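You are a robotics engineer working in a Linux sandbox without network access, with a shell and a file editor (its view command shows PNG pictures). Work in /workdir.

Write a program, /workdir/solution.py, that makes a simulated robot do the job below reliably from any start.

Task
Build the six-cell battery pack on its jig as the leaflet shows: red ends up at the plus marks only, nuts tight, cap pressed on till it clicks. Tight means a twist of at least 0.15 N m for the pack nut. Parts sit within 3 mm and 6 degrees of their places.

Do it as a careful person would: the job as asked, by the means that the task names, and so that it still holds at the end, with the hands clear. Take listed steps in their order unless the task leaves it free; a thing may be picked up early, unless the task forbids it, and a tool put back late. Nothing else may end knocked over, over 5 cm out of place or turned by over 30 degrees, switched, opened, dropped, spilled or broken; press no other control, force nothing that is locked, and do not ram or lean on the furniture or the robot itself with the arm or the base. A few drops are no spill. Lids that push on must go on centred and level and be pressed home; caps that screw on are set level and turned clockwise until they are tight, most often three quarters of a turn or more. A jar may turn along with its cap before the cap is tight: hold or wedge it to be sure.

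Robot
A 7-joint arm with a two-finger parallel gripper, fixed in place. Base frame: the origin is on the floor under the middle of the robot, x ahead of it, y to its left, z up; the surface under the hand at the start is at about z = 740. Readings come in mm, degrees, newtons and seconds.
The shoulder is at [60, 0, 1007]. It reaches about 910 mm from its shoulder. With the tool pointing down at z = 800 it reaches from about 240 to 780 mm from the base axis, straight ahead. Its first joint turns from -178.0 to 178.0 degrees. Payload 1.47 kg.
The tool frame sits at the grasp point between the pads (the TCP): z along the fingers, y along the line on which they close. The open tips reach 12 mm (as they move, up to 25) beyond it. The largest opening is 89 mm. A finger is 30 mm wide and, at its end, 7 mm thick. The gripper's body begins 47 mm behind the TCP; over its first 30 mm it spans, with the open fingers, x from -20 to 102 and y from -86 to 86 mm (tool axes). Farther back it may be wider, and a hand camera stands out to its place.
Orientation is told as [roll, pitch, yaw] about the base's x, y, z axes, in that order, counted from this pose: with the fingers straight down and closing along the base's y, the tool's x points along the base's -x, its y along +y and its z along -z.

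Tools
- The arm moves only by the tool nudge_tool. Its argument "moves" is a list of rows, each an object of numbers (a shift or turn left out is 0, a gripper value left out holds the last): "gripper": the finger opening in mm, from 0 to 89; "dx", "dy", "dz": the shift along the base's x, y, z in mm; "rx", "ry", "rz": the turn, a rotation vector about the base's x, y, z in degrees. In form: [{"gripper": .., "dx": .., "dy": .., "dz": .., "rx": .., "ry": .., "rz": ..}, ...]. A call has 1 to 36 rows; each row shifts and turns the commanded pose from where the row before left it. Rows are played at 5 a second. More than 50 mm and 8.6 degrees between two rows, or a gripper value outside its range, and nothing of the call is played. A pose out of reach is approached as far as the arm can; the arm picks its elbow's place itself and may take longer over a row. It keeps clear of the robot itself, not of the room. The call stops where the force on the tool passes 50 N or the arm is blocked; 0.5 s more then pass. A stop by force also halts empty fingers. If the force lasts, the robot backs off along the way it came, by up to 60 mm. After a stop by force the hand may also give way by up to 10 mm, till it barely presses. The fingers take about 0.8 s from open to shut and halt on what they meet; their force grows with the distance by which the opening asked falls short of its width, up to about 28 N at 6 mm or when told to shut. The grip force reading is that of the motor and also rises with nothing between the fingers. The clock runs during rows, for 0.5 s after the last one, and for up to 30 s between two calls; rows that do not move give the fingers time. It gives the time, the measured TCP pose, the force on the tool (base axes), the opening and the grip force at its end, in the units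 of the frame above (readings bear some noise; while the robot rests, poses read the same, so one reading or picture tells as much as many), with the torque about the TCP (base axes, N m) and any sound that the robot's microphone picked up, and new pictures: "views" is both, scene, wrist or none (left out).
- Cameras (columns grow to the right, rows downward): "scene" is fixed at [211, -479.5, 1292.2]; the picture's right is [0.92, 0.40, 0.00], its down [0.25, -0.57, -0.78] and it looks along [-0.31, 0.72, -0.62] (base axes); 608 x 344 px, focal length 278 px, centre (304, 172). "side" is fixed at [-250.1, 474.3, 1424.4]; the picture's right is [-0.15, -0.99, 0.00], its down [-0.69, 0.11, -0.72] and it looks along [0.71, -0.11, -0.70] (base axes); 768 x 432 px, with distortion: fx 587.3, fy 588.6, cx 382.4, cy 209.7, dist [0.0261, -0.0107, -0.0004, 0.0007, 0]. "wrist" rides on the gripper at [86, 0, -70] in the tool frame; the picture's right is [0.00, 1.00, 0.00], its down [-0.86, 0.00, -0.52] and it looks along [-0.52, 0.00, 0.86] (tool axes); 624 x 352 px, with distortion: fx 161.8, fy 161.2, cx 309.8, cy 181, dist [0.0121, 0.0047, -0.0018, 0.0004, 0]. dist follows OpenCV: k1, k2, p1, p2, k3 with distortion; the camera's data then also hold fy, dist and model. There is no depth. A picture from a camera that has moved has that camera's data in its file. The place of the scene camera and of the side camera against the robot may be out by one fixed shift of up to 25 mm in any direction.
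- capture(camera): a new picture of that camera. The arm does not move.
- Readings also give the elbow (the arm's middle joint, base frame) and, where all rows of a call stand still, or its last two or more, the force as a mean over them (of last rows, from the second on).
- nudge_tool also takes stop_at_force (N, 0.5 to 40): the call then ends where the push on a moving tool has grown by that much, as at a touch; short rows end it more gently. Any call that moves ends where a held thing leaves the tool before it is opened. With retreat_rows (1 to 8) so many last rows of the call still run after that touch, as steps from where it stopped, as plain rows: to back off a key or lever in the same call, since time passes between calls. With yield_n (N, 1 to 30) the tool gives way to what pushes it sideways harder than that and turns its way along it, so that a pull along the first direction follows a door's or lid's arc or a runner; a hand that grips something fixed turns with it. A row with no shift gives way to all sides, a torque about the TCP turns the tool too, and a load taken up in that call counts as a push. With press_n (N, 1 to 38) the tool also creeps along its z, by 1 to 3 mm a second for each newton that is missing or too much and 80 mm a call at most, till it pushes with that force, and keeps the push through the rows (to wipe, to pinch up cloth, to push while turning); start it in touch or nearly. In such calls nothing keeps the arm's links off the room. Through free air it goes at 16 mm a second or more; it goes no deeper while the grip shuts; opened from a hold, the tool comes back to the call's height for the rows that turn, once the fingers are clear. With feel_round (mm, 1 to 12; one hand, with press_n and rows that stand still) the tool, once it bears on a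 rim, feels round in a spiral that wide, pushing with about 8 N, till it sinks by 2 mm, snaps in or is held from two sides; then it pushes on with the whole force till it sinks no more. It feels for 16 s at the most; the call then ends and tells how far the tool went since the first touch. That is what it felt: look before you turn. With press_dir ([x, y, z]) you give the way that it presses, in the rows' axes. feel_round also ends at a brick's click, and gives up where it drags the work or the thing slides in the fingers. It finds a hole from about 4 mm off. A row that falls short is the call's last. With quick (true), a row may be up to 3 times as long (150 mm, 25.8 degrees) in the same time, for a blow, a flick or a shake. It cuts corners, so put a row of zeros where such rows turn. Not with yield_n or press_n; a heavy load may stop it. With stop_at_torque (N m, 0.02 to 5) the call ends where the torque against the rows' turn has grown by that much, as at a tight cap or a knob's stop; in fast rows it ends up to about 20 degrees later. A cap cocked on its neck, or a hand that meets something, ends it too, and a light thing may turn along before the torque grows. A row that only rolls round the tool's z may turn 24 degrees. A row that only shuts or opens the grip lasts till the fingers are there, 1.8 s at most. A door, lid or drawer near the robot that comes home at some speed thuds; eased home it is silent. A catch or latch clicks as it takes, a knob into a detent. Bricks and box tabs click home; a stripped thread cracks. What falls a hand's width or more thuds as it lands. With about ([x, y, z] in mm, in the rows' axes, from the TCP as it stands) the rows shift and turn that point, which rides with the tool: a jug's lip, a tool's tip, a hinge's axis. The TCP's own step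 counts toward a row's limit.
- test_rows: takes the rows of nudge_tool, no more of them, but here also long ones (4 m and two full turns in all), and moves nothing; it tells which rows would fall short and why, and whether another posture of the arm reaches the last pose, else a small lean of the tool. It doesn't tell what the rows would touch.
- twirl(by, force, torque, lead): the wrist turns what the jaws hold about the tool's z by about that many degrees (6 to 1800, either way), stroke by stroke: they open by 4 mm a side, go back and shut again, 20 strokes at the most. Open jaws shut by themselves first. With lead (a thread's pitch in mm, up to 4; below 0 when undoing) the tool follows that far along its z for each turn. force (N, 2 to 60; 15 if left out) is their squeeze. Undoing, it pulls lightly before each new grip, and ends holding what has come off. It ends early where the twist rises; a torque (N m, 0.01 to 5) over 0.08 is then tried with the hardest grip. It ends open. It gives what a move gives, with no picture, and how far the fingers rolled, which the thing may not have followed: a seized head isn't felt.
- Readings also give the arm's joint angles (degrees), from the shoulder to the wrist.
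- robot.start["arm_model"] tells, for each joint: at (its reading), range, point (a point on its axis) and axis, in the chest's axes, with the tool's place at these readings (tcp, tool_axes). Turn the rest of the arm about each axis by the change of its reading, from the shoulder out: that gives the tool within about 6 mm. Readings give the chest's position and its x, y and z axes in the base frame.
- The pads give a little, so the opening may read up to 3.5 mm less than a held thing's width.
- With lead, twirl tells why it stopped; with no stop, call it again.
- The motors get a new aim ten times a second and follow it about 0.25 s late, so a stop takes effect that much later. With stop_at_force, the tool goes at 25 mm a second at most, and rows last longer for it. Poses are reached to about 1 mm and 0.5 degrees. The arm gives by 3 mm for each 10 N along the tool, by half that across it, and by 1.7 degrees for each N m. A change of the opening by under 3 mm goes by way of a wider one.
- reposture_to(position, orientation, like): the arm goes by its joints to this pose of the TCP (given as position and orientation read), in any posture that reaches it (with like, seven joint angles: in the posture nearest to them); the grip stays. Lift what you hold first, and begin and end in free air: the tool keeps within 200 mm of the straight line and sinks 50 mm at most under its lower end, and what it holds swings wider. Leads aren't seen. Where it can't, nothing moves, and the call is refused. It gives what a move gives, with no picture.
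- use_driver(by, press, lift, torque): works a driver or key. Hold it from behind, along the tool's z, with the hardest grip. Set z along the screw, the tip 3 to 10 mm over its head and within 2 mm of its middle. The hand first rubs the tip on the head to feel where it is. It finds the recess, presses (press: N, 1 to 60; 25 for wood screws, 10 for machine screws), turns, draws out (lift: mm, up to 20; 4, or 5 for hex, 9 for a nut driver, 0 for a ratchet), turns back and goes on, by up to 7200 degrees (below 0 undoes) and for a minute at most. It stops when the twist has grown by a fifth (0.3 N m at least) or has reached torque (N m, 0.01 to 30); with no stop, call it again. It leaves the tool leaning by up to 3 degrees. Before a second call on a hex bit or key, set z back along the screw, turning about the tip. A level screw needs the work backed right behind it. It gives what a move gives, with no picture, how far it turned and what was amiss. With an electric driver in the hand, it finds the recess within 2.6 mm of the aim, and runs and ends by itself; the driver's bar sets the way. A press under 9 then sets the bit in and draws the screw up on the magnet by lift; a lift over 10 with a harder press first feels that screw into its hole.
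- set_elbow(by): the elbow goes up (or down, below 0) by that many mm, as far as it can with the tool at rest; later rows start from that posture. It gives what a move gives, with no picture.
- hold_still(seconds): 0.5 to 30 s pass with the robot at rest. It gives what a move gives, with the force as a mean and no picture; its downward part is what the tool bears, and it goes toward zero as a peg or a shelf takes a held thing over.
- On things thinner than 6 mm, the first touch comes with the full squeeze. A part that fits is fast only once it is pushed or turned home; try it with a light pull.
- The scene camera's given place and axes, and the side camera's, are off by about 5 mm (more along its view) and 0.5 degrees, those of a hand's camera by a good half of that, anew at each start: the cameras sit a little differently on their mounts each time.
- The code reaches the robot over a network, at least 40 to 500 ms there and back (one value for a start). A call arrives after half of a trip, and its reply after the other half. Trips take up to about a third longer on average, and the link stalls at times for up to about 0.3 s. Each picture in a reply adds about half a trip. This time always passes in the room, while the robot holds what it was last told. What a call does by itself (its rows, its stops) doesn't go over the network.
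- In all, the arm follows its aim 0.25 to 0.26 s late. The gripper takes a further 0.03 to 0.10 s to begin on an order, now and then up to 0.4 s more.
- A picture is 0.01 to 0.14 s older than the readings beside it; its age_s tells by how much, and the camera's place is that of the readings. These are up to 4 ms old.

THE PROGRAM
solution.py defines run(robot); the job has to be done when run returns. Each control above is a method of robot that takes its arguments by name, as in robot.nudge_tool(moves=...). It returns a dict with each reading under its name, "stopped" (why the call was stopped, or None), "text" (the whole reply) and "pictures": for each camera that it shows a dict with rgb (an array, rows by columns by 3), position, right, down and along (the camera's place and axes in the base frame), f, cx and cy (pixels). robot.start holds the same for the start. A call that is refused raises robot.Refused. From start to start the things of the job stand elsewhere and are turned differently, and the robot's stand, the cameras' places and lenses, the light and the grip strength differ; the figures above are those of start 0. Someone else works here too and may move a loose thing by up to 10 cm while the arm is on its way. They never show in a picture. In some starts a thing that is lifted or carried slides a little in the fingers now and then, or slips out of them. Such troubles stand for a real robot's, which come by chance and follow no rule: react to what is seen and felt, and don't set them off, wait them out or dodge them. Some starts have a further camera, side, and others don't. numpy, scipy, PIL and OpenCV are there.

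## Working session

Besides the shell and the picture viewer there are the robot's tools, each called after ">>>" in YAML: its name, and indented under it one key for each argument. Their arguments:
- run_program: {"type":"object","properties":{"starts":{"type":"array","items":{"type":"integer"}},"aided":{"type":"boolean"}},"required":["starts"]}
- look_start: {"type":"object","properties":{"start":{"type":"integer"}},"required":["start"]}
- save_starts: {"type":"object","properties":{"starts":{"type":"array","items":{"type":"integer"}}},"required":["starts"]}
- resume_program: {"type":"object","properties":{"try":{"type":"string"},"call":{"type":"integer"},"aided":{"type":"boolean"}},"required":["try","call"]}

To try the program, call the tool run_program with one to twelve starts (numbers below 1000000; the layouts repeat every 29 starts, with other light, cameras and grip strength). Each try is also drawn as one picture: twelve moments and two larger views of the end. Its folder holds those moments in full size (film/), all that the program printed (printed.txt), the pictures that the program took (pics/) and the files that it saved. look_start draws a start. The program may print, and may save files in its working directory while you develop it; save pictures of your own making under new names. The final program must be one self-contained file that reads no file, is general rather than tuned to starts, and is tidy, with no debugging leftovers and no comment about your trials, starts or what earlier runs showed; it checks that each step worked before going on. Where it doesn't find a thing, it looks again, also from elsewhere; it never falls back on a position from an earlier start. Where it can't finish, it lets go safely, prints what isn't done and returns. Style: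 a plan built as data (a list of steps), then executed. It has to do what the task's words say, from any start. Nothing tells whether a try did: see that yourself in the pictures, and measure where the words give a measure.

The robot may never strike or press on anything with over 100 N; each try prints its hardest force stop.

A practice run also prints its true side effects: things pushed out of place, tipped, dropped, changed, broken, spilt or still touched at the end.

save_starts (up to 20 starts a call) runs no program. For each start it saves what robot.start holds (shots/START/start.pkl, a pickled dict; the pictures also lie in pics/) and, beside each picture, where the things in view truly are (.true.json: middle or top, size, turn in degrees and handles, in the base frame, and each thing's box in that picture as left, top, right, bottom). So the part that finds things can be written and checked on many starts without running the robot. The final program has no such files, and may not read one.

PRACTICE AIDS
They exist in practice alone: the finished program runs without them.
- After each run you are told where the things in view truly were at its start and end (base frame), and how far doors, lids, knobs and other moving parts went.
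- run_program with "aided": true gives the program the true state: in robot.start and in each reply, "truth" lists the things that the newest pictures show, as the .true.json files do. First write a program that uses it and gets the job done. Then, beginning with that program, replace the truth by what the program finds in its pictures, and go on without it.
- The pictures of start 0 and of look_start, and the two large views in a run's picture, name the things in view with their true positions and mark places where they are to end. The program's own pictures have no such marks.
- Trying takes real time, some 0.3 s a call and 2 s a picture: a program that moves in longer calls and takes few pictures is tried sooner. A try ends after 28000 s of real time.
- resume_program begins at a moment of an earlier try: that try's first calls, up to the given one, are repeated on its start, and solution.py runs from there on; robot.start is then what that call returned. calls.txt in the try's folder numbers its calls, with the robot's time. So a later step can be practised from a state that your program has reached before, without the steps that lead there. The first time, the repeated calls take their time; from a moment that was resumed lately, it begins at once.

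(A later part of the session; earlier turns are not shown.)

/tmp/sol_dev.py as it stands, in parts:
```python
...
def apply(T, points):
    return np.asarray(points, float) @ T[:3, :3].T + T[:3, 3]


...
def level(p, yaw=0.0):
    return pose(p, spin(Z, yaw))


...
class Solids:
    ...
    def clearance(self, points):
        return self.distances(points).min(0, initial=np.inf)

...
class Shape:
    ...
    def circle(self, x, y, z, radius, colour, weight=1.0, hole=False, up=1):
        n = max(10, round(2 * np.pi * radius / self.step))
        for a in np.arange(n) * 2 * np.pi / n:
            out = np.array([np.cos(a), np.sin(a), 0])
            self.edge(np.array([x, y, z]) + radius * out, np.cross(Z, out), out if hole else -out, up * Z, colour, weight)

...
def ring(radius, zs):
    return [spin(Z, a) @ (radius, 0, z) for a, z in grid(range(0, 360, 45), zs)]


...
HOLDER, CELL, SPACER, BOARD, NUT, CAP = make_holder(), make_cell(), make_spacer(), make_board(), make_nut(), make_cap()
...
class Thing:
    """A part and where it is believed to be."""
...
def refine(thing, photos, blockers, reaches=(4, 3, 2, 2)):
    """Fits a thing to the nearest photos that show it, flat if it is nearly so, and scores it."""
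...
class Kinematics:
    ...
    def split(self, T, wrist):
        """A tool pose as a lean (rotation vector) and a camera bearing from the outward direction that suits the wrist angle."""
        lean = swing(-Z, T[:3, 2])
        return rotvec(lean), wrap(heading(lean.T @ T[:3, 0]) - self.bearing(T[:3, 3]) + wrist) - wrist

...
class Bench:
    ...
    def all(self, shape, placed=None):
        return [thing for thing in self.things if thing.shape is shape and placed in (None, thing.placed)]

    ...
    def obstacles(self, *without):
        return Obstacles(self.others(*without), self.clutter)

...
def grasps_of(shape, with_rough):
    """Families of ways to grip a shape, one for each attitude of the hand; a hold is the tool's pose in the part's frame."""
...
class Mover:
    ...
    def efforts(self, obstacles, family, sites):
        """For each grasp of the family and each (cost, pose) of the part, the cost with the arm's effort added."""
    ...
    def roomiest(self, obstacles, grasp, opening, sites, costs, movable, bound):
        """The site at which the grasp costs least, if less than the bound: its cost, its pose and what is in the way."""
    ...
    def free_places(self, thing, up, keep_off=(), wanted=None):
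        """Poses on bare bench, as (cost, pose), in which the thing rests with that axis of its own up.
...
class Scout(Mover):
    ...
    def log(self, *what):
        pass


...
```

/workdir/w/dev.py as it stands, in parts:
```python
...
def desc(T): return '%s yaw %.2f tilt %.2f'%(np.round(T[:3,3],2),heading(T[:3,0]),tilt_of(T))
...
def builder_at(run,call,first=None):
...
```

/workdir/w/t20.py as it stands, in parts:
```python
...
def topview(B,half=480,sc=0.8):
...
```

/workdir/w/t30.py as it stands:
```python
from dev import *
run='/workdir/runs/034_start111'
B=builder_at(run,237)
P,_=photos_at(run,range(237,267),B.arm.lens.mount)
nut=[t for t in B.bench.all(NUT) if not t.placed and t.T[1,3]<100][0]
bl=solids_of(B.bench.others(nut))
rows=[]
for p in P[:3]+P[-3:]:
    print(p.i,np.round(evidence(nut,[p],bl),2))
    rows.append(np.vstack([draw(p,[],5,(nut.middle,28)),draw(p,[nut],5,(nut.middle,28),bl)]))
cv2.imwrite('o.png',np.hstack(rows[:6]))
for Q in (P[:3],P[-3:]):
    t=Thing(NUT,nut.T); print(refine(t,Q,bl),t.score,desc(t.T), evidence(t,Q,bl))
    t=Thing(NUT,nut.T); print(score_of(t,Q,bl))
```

```bash
cd /workdir/w && cat > t34.py <<'EOF'
import glob,re,numpy as np,collections
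E=collections.defaultdict(list)
for f in sorted(glob.glob('/workdir/runs/0[23]*/notes.txt')):
    if f.split('/')[3]<'026': continue
    cum=np.zeros(3); step=None; last=None; rows=[]; taps=0; have=False; lasttrack=np.zeros(3); first=None
    for l in open(f):
        if '===' in l:
            step=l.split('=== ')[1].strip(); taps=0; first=None
        m=re.search(r' pack \[(.*?)\] yaw',l)
        if m: cum=np.zeros(3); have=True; off=np.array([float(v) for v in m[1].split()])
        m=re.search(r' track (\[.*?\])',l)
        if m: lasttrack=np.array(eval(m[1])); cum=cum+lasttrack
        if ' tap ' in l: taps+=1
        m=re.search(r'lower err (\[.*?\])',l)
        if m:
            last=(np.array(eval(m[1])),cum.copy(),lasttrack)
            if first is None: first=last[0][2]
        if ' sits ' in l and last is not None and have and step.startswith('put') and 'holder' not in step:
            k='cell' if 'cell' in step else step.split()[-1]
            E[k].append((f.split('/')[3],last[0][:2],last[1][:2],last[2][:2],taps,first)); last=None
for k,v in E.items():
    e=np.array([x[1] for x in v]); c=np.array([x[2] for x in v]); lt=np.array([x[3] for x in v])
    rms=lambda a:np.sqrt((a**2).sum(1).mean()).round(2)
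    print(k,len(v),'err',rms(e),'cum',rms(c),'max cum',np.linalg.norm(c,axis=1).max().round(1),'| vs anchor',rms(e+c),'half',rms(e+c/2),'first miss',np.mean([x[5]>4 for x in v]).round(2))
for x in E['spacer']: print(x[0],x[1],x[2].round(1),x[4],end=' | ')
EOF
python3 t34.py; cat >> t30.py <<'EOF'
t=Thing(NUT,nut.T); refine(t,P[:3],bl); core=(NUT.skin+NUT.middle)/2
print('shared',(bl.clearance(apply(t.T,core))<1.5).mean(), (bl.clearance(apply(t.T,np.array(ring(7,(6,10)))))<1.5).mean())
EOF
python3 t30.py | tail -1; cat ../src/f_mover.py
```

```text
cell 247 err 1.11 cum 0.76 max cum 2.6 | vs anchor 1.22 half 1.1 first miss 0.16
spacer 42 err 3.54 cum 0.9 max cum 2.6 | vs anchor 3.43 half 3.46 first miss 0.67
board 41 err 0.92 cum 0.83 max cum 1.9 | vs anchor 1.02 half 0.88 first miss 0.1
nut 79 err 1.04 cum 1.15 max cum 2.3 | vs anchor 1.04 half 0.87 first miss 0.06
026_start1 [-0.4 -0.4] [ 0.5 -0.8] 0 | 026_start10 [0.2 0.3] [-0.1 -0.6] 0 | 026_start11 [-1.5  0.4] [-0.1 -0.6] 0 | 026_start2 [-0.2 -0.2] [ 1.1 -0.4] 0 | 026_start4 [0.  0.1] [ 0.8 -0.4] 0 | 026_start6 [ 0.2 -0.4] [0.1 0. ] 0 | 026_start8 [ 1.2 -0.4] [-1.7  0.6] 0 | 026_start9 [ 3.5 -3.4] [-0.5  0.2] 0 | 026_start9 [21.2 -0.4] [-0.5  0.2] 0 | 029_start12 [0.8 0.1] [-0.2 -0.1] 1 | 029_start13 [-0.6  1.4] [ 0.1 -0.3] 6 | 029_start15 [1.  0.1] [-0.6 -0.3] 1 | 029_start16 [ 0.1 -0.9] [-0.6 -0.2] 1 | 029_start17 [0.  1.5] [-0.1 -0.8] 9 | 029_start18 [-0.1  0.2] [-0.2 -0. ] 1 | 029_start20 [-0.4  1.2] [-0.4 -1.5] 1 | 029_start21 [0.1 0.1] [-0.3 -0.4] 2 | 030_start22 [-0.4  0.2] [ 0.9 -1.1] 3 | 030_start23 [-1.8  0.3] [ 0.2 -0.3] 1 | 030_start24 [-0.6 -0.3] [ 0.2 -0.1] 1 | 030_start25 [-1.6 -0.2] [ 0.3 -0.4] 3 | 030_start27 [0.4 0.3] [-0.  -0.8] 1 | 030_start28 [2.2 2.3] [-0.3 -0.4] 1 | 030_start38 [-0.4  1.1] [-0.3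 -0.6] 1 | 030_start63 [-1.1 -0.6] [-0.7 -0.1] 3 | 031_start9 [-0.2 -0.5] [-0.2  0.4] 1 | 033_start101 [ 0.2 -0.3] [-0.1  0.1] 1 | 033_start102 [ 0.  -0.7] [ 0.8 -0.7] 5 | 033_start103 [0.4 1.6] [-1.3 -1.4] 2 | 033_start104 [ 0.8 -0.9] [-0.1 -0.1] 6 | 033_start105 [ 0.6 -0. ] [-0.2 -0.4] 1 | 033_start34 [-0. -0.] [-0.6 -0.1] 1 | 033_start5 [-0.3 -0.6] [ 0.5 -0.4] 6 | 033_start9 [-0.3  0.7] [ 0.1 -0.1] 2 | 034_start106 [-0.3 -0.2] [-0.4  0.6] 2 | 034_start107 [-0.1  0.4] [-0.3 -1.4] 1 | 034_start108 [-0.1 -0.4] [ 0.4 -0.6] 1 | 034_start109 [ 2.4 -1.9] [-2.5  0.8] 65 | 034_start110 [-0.5  1.3] [-0.3 -0.3] 1 | 034_start111 [-0.6  0.9] [-0.7 -0.4] 2 | 034_start112 [-0.1 -0.1] [-0.1 -0.3] 1 | 034_start113 [-0.6 -0. ] [-0.4  0.7] 1 | shared 0.33636363636363636 0.0


# ---------------------------------------------------------------- moving among the things

Grasp = namedtuple("Grasp", "cost hold point width opening")
Move = namedtuple("Move", "cost grasp start goal blockers")
PITCHES = (0, 12, -12, 25, -25, 40, -40)
SITES_TRIED, PATIENCE = 16, 6000
STANDOFF = 40.0
HEADROOM = 105.0
RELEASE = 10.0


@functools.cache
def grasps_of(shape, with_rough):
    """Families of ways to grip a shape, one for each attitude of the hand; a hold is the tool's pose in the part's frame."""
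    families = []
    for (point, across, width, bites, cost, rough), side, face, pitch in grid(shape.grips, (1, -1), range(0, 360, 90), PITCHES):
        if with_rough or not rough:
            y, z = side * across, spin(across, face + pitch) @ np.roll(across, 1)
            axes = np.c_[np.cross(y, z), y, z]
            family = [Grasp(cost + abs(pitch) / 30 + bites[bite] + 9 / spare + abs(aside) / 3,
                            pose(point + axes @ (aside, 0, bite - tip_reach(width)), axes), point, width, width + spare)
                      for bite, spare, aside in grid(bites, (18, 9), (0, 5, -5, 9, -9))]
            families.append(sorted(family, key=lambda grasp: grasp.cost))
    return families


def lean_cost(tools):
    """A cost for the hand's lean in each of the poses."""
    lean = np.degrees(np.arccos(np.clip(-tools[:, 2, 2], -1, 1)))
    return np.where((lean < 80) & (np.abs(tools[:, 2, 1]) < 0.85), (lean / 20) ** 1.5, np.inf)


def way_out(T):
    """The most upward direction in which the fingers slide off what is between them."""
    return unit(Z - T[:3, 1] * T[2, 1])


class Mover:
    """Chooses grips and routes that keep the hand, and what it holds, off everything else."""

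    def __init__(self, robot):
        self.arm, self.bench = Arm(robot), Bench()
        self.kinematics = self.arm.kinematics
        self.held = self.hold = None
        self.mishaps = []

    def body(self, opening):
        hand = hand_solids(opening)
        return hand + self.held.shape.solids.at(inverse(self.hold)) if self.held else hand

    def rise(self, T, height, step):
        """Poses from T up to that height, as straight as the arm's reach allows."""
        climb = max(height - T[2, 3], 0)
        return [T] + self.kinematics.within_reach(shifted(T, h * Z) for h in np.linspace(0, climb, int(climb / step) + 2)[1:])

    def travel(self, target, opening=None):
        """Up as far as needed, across, and down to the target."""
        between, within_reach, start = self.arm.between, self.kinematics.within_reach, self.arm.aim
        obstacles = self.bench.obstacles(self.held)
        body = self.body(max(opening or 0, self.arm.opening))
        lowest = max(start[2, 3], target[2, 3])
        if gap(start, target)[0] > 60:
            lowest = max(lowest, *(T[2, 3] + TABLE + HEADROOM - body.bounds(T)[0][2] for T in (start, target)))
        for height in np.arange(lowest, max(lowest + 1, 1120), 15):
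            up, over = within_reach(shifted(T, (height - T[2, 3]) * Z) for T in (start, target))
            if obstacles.gaps(body, [up] + within_reach(between(up, over, 25))).min() > 14:
                break
        else:
            raise Trouble("there is no clear way")
        step = 30 if self.held else 45
        if gap(start, up)[0] > 2:
            self.arm.go(self.rise(start, height, step)[1:] + [up])
        self.arm.raise_elbow()
        self.arm.go(within_reach(between(up, over, step)) + self.rise(target, height, 25)[::-1] + [target], opening)

    def crowding(self, obstacles, T, grasp, opening, movable):
        """The cost of bringing the hand to T and closing it from that opening, and the movable things in its way."""
        shut = T @ pose((0, 0, tip_reach(grasp.width) - tip_reach(opening)))
        gaps = np.inf
        for poses in ([shut], [shifted(T, d * way_out(T)) for d in (18, STANDOFF)]):
            gaps = np.minimum(gaps, obstacles.gaps(hand_solids(opening), poses, 12.0))
            blockers = [thing for thing, distance in zip(obstacles.things, gaps) if distance < 2 and thing in movable]
            fixed = np.array([thing not in blockers for thing in obstacles.things] + [True, False])
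            if gaps[fixed].min() < 0.5:
                return np.inf, []
        mishaps = sum(np.less(gap(T, other), (20, 35)).all() for other in self.mishaps)
        return (((12 - gaps[fixed]) / 5) ** 2).sum() + 50 * len(blockers) + 15 * mishaps, blockers

    def efforts(self, obstacles, family, sites):
        """For each grasp of the family and each (cost, pose) of the part, the cost with the arm's effort added."""
        tools = np.array([T for _, T in sites])[None] @ np.array([grasp.hold for grasp in family])[:, None]
        lowest = (tools[..., 2, :3] @ hand_solids(family[0].width).corners().T).min(2) + tools[..., 2, 3]
        costs = np.where(lowest > TABLE + 1, lean_cost(tools[0]) + [cost for cost, _ in sites], np.inf)
        possible = np.isfinite(costs).any(0)
        if possible.any():
            balls = CORE[:, :3] @ tools[0, :, :3, :3].transpose(0, 2, 1) + tools[0, :, None, :3, 3]
            room = (obstacles.tree.query(balls, distance_upper_bound=80)[0] - CORE[:, 3]).min(1)
            costs += np.where(room > 0, np.maximum(25 - room, 0) / 8, np.inf)
            possible &= room > 0
        if possible.any():
            costs[:, possible] += self.kinematics.strain(tools[0, possible], obstacles)
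        return costs

    def roomiest(self, obstacles, grasp, opening, sites, costs, movable, bound):
        """The site at which the grasp costs least, if less than the bound: its cost, its pose and what is in the way."""
        best = (np.inf, None, [])
        for i in np.argsort(costs)[:SITES_TRIED]:
            if costs[i] >= min(best[0], bound):
                break
            cost, blockers = self.crowding(obstacles, sites[i][1] @ grasp.hold, grasp, opening, movable)
            if costs[i] + cost < best[0]:
                best = (costs[i] + cost, sites[i][1], blockers)
        return best

    def in_the_way(self, thing, T, heights, margin, movable):
        """The movable things that the thing would meet at these heights over the pose T."""
        gaps = Obstacles(movable, np.zeros((0, 3))).gaps(thing.shape.solids, [shifted(T, h * Z) for h in heights])
        return [other for other, distance in zip(movable, gaps) if distance < margin]

    def choose(self, thing, goals, movable, rough=False):
        """The best grip that takes the thing to one of the goals, given as (cost, pose), or None.

        In a rough grip, the closing fingers may turn a small thing square to themselves.
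        """
        if not goals:
            return None
        starts = [(0, thing.T @ twin) for twin in thing.shape.twins[:None if thing.shape.round else 1]]
        if rough and thing.shape.small and not thing.shape.round:
            starts += [(3 + abs(yaw) / 5, turned(thing.shape, thing.T, spin(Z, yaw))) for yaw in (15, -15, 30, -30)]
        here, there = self.bench.obstacles(), self.bench.obstacles(thing)
        ends, families = [np.array([T for _, T in sites]) for sites in (starts, goals)], grasps_of(thing.shape, rough)
        least = [family[0].cost + sum(lean_cost(poses @ family[0].hold).min() for poses in ends) for family in families]
        best = Move(np.inf, None, None, None, [])
        for i in np.argsort(least):
            if least[i] + min(cost for cost, _ in goals) >= best.cost or here.tests + there.tests > PATIENCE:
                break
            for grasp, picks, places in zip(families[i], self.efforts(here, families[i], starts), self.efforts(there, families[i], goals)):
                if grasp.cost + picks.min() + places.min() < best.cost:
                    spare = best.cost - grasp.cost
                    pick, start, near = self.roomiest(here, grasp, grasp.opening, starts, picks, movable, spare - places.min())
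                    if pick < spare:
                        place, goal, far = self.roomiest(there, grasp, grasp.width + RELEASE, goals, places, movable, spare - pick)
                        if pick + place < spare:
                            best = Move(grasp.cost + pick + place, grasp, start, goal, far + near)
        if best.grasp is None:
            return None
        return best._replace(blockers=self.in_the_way(thing, best.goal, (0, 15, 30, 45), 4.0, movable)
                             + self.in_the_way(thing, thing.T, (6, 15, 30), -2.0, movable) + best.blockers)

    def free_places(self, thing, up, keep_off=(), wanted=None):
        """Poses on bare bench, as (cost, pose), in which the thing rests with that axis of its own up.

        If another axis is to be turned up next, there should be room for a leaning hand, most of all on that side.
        """
        shape, bench = thing.shape, self.bench
        stance = pose(R=swing(up, Z))
        stance = shifted(stance, (*-apply(stance, shape.middle)[:2], -apply(stance, shape.skin)[:, 2].min()))
        outline = apply(stance, shape.skin[::max(1, len(shape.skin) // 60)])
        spots = np.array(grid(*(np.arange(-360, 361, 20) + c for c in bench.jig.T[:2, 3]), [TABLE]))
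        outward = (spots - self.kinematics.shoulder) * (1, 1, 0)
        astray = np.maximum(np.abs(np.linalg.norm(outward, axis=1) - 480) - 100, 0)
        costs = np.linalg.norm(spots - thing.middle, axis=1) / 150 + np.where(astray < 130, astray / 50, np.inf)
        costs[bench.room(spots) < 14] = np.inf
        others = solids_of(bench.others(thing))
        costs += np.maximum(70 - solids_of([bench.jig, *keep_off]).clearance(spots), 0) / 8
        costs += np.maximum(50 - np.minimum(bench.room(spots), others.clearance(spots)), 0) / 10
        if wanted is not None:
            costs += np.maximum(150 - bench.obstacles(thing).tree.query(spots + 130 * Z)[0], 0) / 12
            if angle(thing.T[:3, :3] @ up, Z) < 20:
                costs += 10 * (np.linalg.norm(spots - thing.middle, axis=1) < 40)
        places = []
        while len(places) < 480 and np.isfinite(costs.min()):
            i, before = np.argmin(costs), len(places)
            for yaw in heading(bench.jig.T[:3, 0]) + np.arange(0, 360, 30):
                footprint, T = apply(level(spots[i], yaw), outline), level(spots[i], yaw) @ stance
                if bench.room(footprint).min() > 10 and others.clearance(footprint).min() > 18:
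                    side = np.zeros(3) if wanted is None else T[:3, :3] @ wanted * (1, 1, 0)
                    tight = np.maximum(50 - others.clearance(spots[i] + 20 * Z + np.outer((50, 100), side)), 0).sum() / 20
                    places.append((costs[i] + 4 * max(side @ unit(outward[i]) + 0.5, 0) + tight, T))
            costs[np.linalg.norm(spots - spots[i], axis=1) < (42 if len(places) > before else 1)] = np.inf
        return places
```

```bash
cd /workdir/w && cat > t35.py <<'EOF'
import glob,pickle,numpy as np
for f in sorted(glob.glob('/workdir/runs/0[23]*/log.pkl')):
    if f.split('/')[3]<'026': continue
    L=pickle.load(open(f,'rb')); prev=None; out=[]
    for i,(t,r) in enumerate(L):
        if 'joint angles' not in r or i<5: continue
        q=np.array(r['joint angles'])
        if prev is not None and (q[5]*prev[5]<0 or abs(q[4])>100>abs(prev[4]) or ('out of reach' in r['text'] and r['_call'][0]=='nudge_tool')):
            out.append('#%d %s w%.0f %s>%s%s'%(i,r['_call'][0][:3],r['gripper_width'],prev[2:].round().astype(int).tolist(),q[2:].round().astype(int).tolist(),' OOR' if 'out of reach' in r['text'] else ''))
        prev=q
    if out: print(f.split('/')[3]); print('   '+'\n   '.join(out[:8]))
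EOF
python3 t35.py; cat ../src/e_bench.py; cat t20.py
```

```text
026_start1
   #345 nud w89 [15, 86, -7, 80, 4]>[-7, 156, 2, -16, -1]
   #347 nud w89 [-7, 156, 2, -16, -1]>[-63, 136, 19, 40, -14]
026_start2
   #351 nud w88 [8, 66, -4, 88, 2]>[1, 146, 0, -13, 0]
   #353 nud w88 [1, 146, 0, -13, 0]>[19, 117, -10, 43, 7]
026_start9
   #95 nud w10 [58, 114, -26, 47, 12]>[-4, 136, -10, -85, 2]
   #113 rep w19 [-7, 148, -14, -65, 5]>[-1, 133, -1, 60, 1]
   #142 nud w19 [-1, 86, 1, 75, 0]>[-62, 151, -26, -53, 49]
   #149 nud w10 [-91, 155, -37, -34, 45]>[-51, 141, 82, 43, 51]
   #355 nud w39 [-79, 134, 23, 52, -68]>[-92, 169, -2, -5, -108]
   #361 nud w21 [-86, 169, -3, -8, -106]>[-114, 168, 2, 9, -119] OOR
   #362 nud w21 [-114, 168, 2, 9, -119]>[-114, 168, 2, 9, -119] OOR
   #363 nud w21 [-114, 168, 2, 9, -119]>[-114, 168, 2, 9, -119] OOR
029_start15
   #346 nud w89 [14, 86, -6, 80, 4]>[-9, 156, 4, -16, -3]
   #348 nud w89 [-9, 156, 4, -16, -3]>[-46, 142, 3, 36, -2]
029_start17
   #405 nud w14 [-6, 99, -30, 58, 110]>[2, 139, -105, -2, 102]
   #408 nud w14 [0, 142, -90, -3, 86]>[2, 139, -103, -3, 100]
   #412 nud w24 [10, 135, -118, 0, 114]>[3, 145, -78, -3, 74]
   #413 nud w24 [3, 145, -78, -3, 74]>[12, 152, -2, 12, 10]
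029_start18
   #287 nud w41 [14, 130, -27, 39, -86]>[7, 141, -4, -8, -1]
   #293 nud w24 [5, 141, -4, -10, -1]>[19, 140, 3, 6, -6]
029_start21
   #219 nud w26 [0, 131, -15, 51, -39]>[-77, 167, 53, -20, 12]
   #225 nud w8 [-88, 163, 49, -22, 15]>[-9, 164, 39, 10, 35]
030_start23
   #349 nud w89 [16, 85, -8, 80, 5]>[-8, 156, 2, -15, -1]
   #351 nud w89 [-8, 156, 2, -15, -1]>[-56, 109, 40, 55, -26]
   #387 nud w89 [3, 85, -1, 80, 1]>[-3, 156, 0, -15, 0]
   #390 nud w89 [0, 155, 2, -8, -2]>[-3, 108, 1, 57, -85]
030_start25
   #451 nud w40 [3, 111, -2, 60, 1]>[-64, 160, -20, -56, 50]
   #457 nud w22 [-60, 158, -18, -59, 50]>[10, 110, -4, 59, 8]
030_start38
   #247 nud w26 [159, 181, -29, 46, -58]>[159, 181, -29, 45, -58] OOR
030_start63
   #366 nud w89 [13, 67, -8, 87, 4]>[-3, 146, -3, -14, 2]
   #368 nud w89 [-3, 146, -3, -14, 2]>[23, 98, -17, 52, -18]
031_start9
   #40 nud w89 [93, 85, -42, 70, -170]>[128, 83, -80, 96, -176] OOR
   #41 nud w89 [128, 83, -80, 96, -176]>[132, 80, -82, 100, -175] OOR
   #42 nud w89 [132, 80, -82, 100, -175]>[137, 78, -84, 103, -176] OOR
032_start9
   #53 nud w89 [86, 85, -31, 67, -175]>[128, 83, -79, 97, -175] OOR
   #54 nud w89 [128, 83, -79, 97, -175]>[133, 80, -81, 100, -175] OOR
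   #55 nud w89 [133, 80, -81, 100, -175]>[137, 77, -83, 103, -176] OOR
033_start101
   #625 nud w42 [-31, 144, -32, 2, 47]>[-32, 144, -32, -3, 49]
   #629 nud w23 [-31, 144, -32, -1, 48]>[-26, 141, -27, 24, 40]
033_start105
   #254 nud w41 [-4, 130, -23, 37, -88]>[2, 140, 8, -6, -8]
   #260 nud w24 [2, 140, 8, -9, -7]>[-6, 139, 2, 8, -2]
033_start34
   #205 nud w21 [-27, 77, 14, 71, 101]>[-48, 142, -13, -62, 35]
   #217 nud w89 [-19, 143, -11, -62, 12]>[37, 100, -22, 56, 14]
   #615 nud w89 [12, 67, -7, 87, 4]>[-3, 146, -2, -13, 2]
   #617 nud w89 [-3, 146, -2, -13, 2]>[24, 98, -17, 51, -18]
033_start5
   #288 nud w41 [10, 135, -21, 32, -120]>[18, 136, 37, -4, -41]
   #294 nud w24 [22, 136, 37, -8, -42]>[3, 137, 23, 8, -27]
   #381 nud w89 [16, 65, -10, 88, 5]>[-5, 146, -6, -13, 5]
   #383 nud w89 [-5, 146, -6, -13, 5]>[26, 97, -18, 52, -17]
034_start106
   #248 nud w16 [-5, 160, -6, 84, -4]>[-15, 169, 77, -10, 104]
   #304 nud w89 [-11, 170, 75, -8, 105]>[-1, 155, 28, 33, 82]
034_start108
   #226 nud w26 [9, 131, -16, 52, -38]>[-27, 156, 112, 6, -35]
034_start112
   #277 nud w21 [-4, 46, 23, 101, 76]>[56, 149, 18, -72, -40]
   #288 nud w89 [26, 152, 14, -64, -13]>[46, 62, 140, -75, -158]
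   #291 nud w88 [34, 61, 151, -72, -164]>[90, 70, 96, -95, -176] OOR
   #292 nud w89 [90, 70, 96, -95, -176]>[89, 70, 99, -95, -175] OOR
   #293 nud w89 [89, 70, 99, -95, -175]>[88, 70, 102, -95, -175] OOR
   #294 nud w88 [88, 70, 102, -95, -175]>[88, 70, 102, -95, -175] OOR
   #295 rep w88 [88, 70, 102, -95, -175]>[0, 133, 0, 60, 0]
034_start113
   #48 nud w89 [-1, 50, 1, 74, 0]>[2, 150, 2, -28, -2]
   #51 nud w89 [2, 151, 3, -18, -2]>[14, 101, -9, 50, 5]
   #78 nud w88 [16, 49, -14, 75, 5]>[-28, 149, -19, -30, 21]
   #82 nud w48 [-30, 150, -18, -18, 16]>[-17, 56, 2, 67, 92]


# ---------------------------------------------------------------- what is on the bench

# Each shape, how many there are, and how many guesses of each stance to try when all the bench is searched.
KIT = ((HOLDER, 1, 3), (SPACER, 1, 2), (BOARD, 1, 2), (CELL, 6, 9), (STAND, 1, 4), (TRAY, 1, 4), (PEGBOARD, 1, 4),
       (CAP, 1, 6), (NUT, 2, 14))
OPEN = 89.0
ZONE = 420.0


def opaque(points, photos):
    """Those of the points through which no photo shows the bench."""
    for photo in photos:
        pixels, seen = photo.shows(points)
        points = points[~(seen & photo.plain_bench[photo.index(pixels)])]
    return points


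def substantial(points):
    """The points without the small clumps that hang in the air."""
    pairs = KDTree(points).query_pairs(25, output_type="ndarray")
    _, clump = connected_components(coo_array((np.ones(len(pairs)), pairs.T), (len(points),) * 2))
    return points[(np.bincount(clump)[clump] > 15) | np.isin(clump, clump[points[:, 2] < TABLE + 70])]


class Obstacles:
    """Surface points of the things about, and of the clutter, to keep a moving body away from."""

    def __init__(self, things, clutter):
        self.things, self.tests = things, 0
        clouds = [apply(thing.T, thing.shape.skin) for thing in things] + [clutter]
        self.points = np.concatenate(clouds)
        self.tree = KDTree(self.points)
        self.owner = np.repeat(np.arange(len(clouds)), [len(cloud) for cloud in clouds])

    def distances(self, points):
        return np.minimum(self.tree.query(points)[0], points[:, 2] - TABLE)

    def gaps(self, body, poses, limit=20.0):
        """The body's least distance, over the poses, to each thing, then to the clutter, then to the bench."""
        gaps = np.full(len(self.things) + 2, limit)
        for T in poses:
            self.tests += 1
            balls = self.tree.query_ball_point(apply(T, body.frames[:, :3, 3]), np.linalg.norm(body.half, axis=1) + limit)
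            near = np.unique(np.concatenate(balls)).astype(int)
            np.minimum.at(gaps, self.owner[near], body.clearance((self.points[near] - T[:3, 3]) @ T[:3, :3]))
            gaps[-1] = min(gaps[-1], body.bounds(T)[0][2] - TABLE)
        return gaps


class Bench:
    """The things found so far, points on everything else that stands up, and the bare parts of the bench."""

    def __init__(self):
        self.jig, self.things, self.missing = None, [], []
        self.clutter = np.zeros((0, 3))
        self.bare = self.corner = self.step = None

    def all(self, shape, placed=None):
        return [thing for thing in self.things if thing.shape is shape and placed in (None, thing.placed)]

    def others(self, *things):
        return [thing for thing in self.things if thing not in things]

    def obstacles(self, *without):
        return Obstacles(self.others(*without), self.clutter)

    def covers(self, thing):
        return np.linalg.norm(thing.middle - self.jig.middle) < ZONE

    def fence_in(self):
        """Takes the bench to be crowded beyond the zone that is surveyed."""
        fence = [spin(Z, a) @ (radius, 0, 75) for a, radius in grid(np.arange(0, 360, 1.5), ZONE + np.arange(50, 150, 30))]
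        self.clutter = np.r_[self.clutter, self.jig.T[:3, 3] + fence]

    def add_clutter(self, pair, photos):
        """Notes what a stereo pair shows above the bench. Tall things are taken to go on behind what is seen of them."""
        points = stereo(*pair)
        points = opaque(points[(points[:, 2] > TABLE + 12) & (points[:, 2] < TABLE + 320)], photos)
        cells, counts = np.unique((points / 8).round(), axis=0, return_counts=True)
        points = substantial(8 * cells[counts > 2])
        tall = points[points[:, 2] > TABLE + 100]
        behind = np.concatenate([tall + depth * unit((tall - pair[0].eye) * (1, 1, 0)) for depth in range(12, 73, 12)])
        self.clutter = np.unique(np.r_[self.clutter, points, opaque(8 * (behind / 8).round(), photos)], axis=0)

    def claim(self, thing, margin=16):
        """Drops the clutter that is part of a known thing."""
        self.clutter = self.clutter[thing.solids.clearance(self.clutter) > margin]

    def map_bare(self, hull):
        """Notes where the bench is bare, or will be once the parts are gone."""
        self.corner, self.step = hull.low[:2], hull.step
        points = np.indices((*hull.size[:2], 1)).reshape(3, -1).T * self.step + hull.low + 5 * Z
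        parts = solids_of(thing for thing in self.things if thing.shape.grips and not thing.doubtful)
        bare = np.pad((hull.share["bench"][:, :, 0] > 0.5) | (parts.clearance(points) < 20).reshape(hull.size[:2]), 1)
        covered = (self.clutter[self.clutter[:, 2] > TABLE + 100, :2] - self.corner) / self.step + 1
        bare[tuple(np.clip(covered.round().astype(int), 0, len(bare) - 1).T)] = False
        self.bare = ndimage.distance_transform_edt(bare)[1:-1, 1:-1] * self.step

    def room(self, points):
        """How far the bench is bare round each point."""
        at = (points[..., :2] - self.corner) / self.step
        return ndimage.map_coordinates(self.bare, np.moveaxis(at, -1, 0), order=1)
from dev import *
import sys
def topview(B,half=480,sc=0.8):
    b=B.bench; c=b.jig.T[:2,3]; n=int(2*half*sc); im=np.zeros((n,n,3),np.uint8)
    gx,gy=np.meshgrid(np.arange(n),np.arange(n)); P=np.stack([c[0]+half-gy/sc,c[1]+half-gx/sc],-1)
    im[b.room(P)>0]=(70,50,40)
    px=lambda p:(int((c[1]+half-p[1])*sc),int((c[0]+half-p[0])*sc))
    for t in b.things:
        for p in apply(t.T,t.shape.skin): cv2.circle(im,px(p),0,(200,200,200))
    for p in b.clutter[np.argsort(b.clutter[:,2])]:
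        col=cv2.applyColorMap(np.array([[np.clip((p[2]-740),0,255)]],np.uint8),cv2.COLORMAP_JET)[0,0]
        cv2.circle(im,px(p),2,col.tolist(),-1)
    return im,px
if __name__=='__main__':
    B=builder_at('../runs/026_start11',152); im,px=topview(B)
    T=pose((478,192,824),spin(Z,-138)@TOOL_DOWN)
    for p in apply(T,HOUSING.skin(10)): 
        if p[2]<900: cv2.circle(im,px(p),1,(255,0,255),-1)
    P,lens=photos_at('../runs/026_start11',range(0,40)); print([(p.i,p.eye.round()) for p in P])
    ims=[cv2.resize(np.vstack([draw(p,[],1),draw(p,[],1,labels=True)]),None,fx=.545,fy=.545) for p in P[2:6]]
    side=np.vstack([np.hstack(ims[:2]),np.hstack(ims[2:4])])
    cv2.imwrite('o1.png',np.hstack([im,side[:768]]))
```

```bash
cd /workdir/w && cat > t36.py <<'EOF'
from t20 import *
B=builder_at('../runs/034_start109',326); im,px=topview(B)
sp=B.bench.all(SPACER)[0]; print(desc(sp.T))
sp.T=level((412,471,850),-45)
pl=B.free_places(sp,Z); print(len(pl))
for c,T in pl: cv2.circle(im,px(T[:3,3]),3,(0,255,0),-1)
g=[f for f in grasps_of(SPACER,False) if f[0].hold[2,2]<-0.99][0][0]
ob=B.bench.obstacles(sp)
costs=B.efforts(ob,[g],pl)[0] if pl else []
print(np.sort(costs)[:20].round(1))
print(B.roomiest(ob,g,40,pl,costs,[],np.inf)[:2])
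cv2.imwrite('o.png',im)
EOF
python3 t36.py
```

```text
[326.88 382.37 755.66] yaw 141.35 tilt 0.46
46
[inf inf inf inf inf inf inf inf inf inf inf inf inf inf inf inf inf inf
 inf inf]
(inf, None)
```

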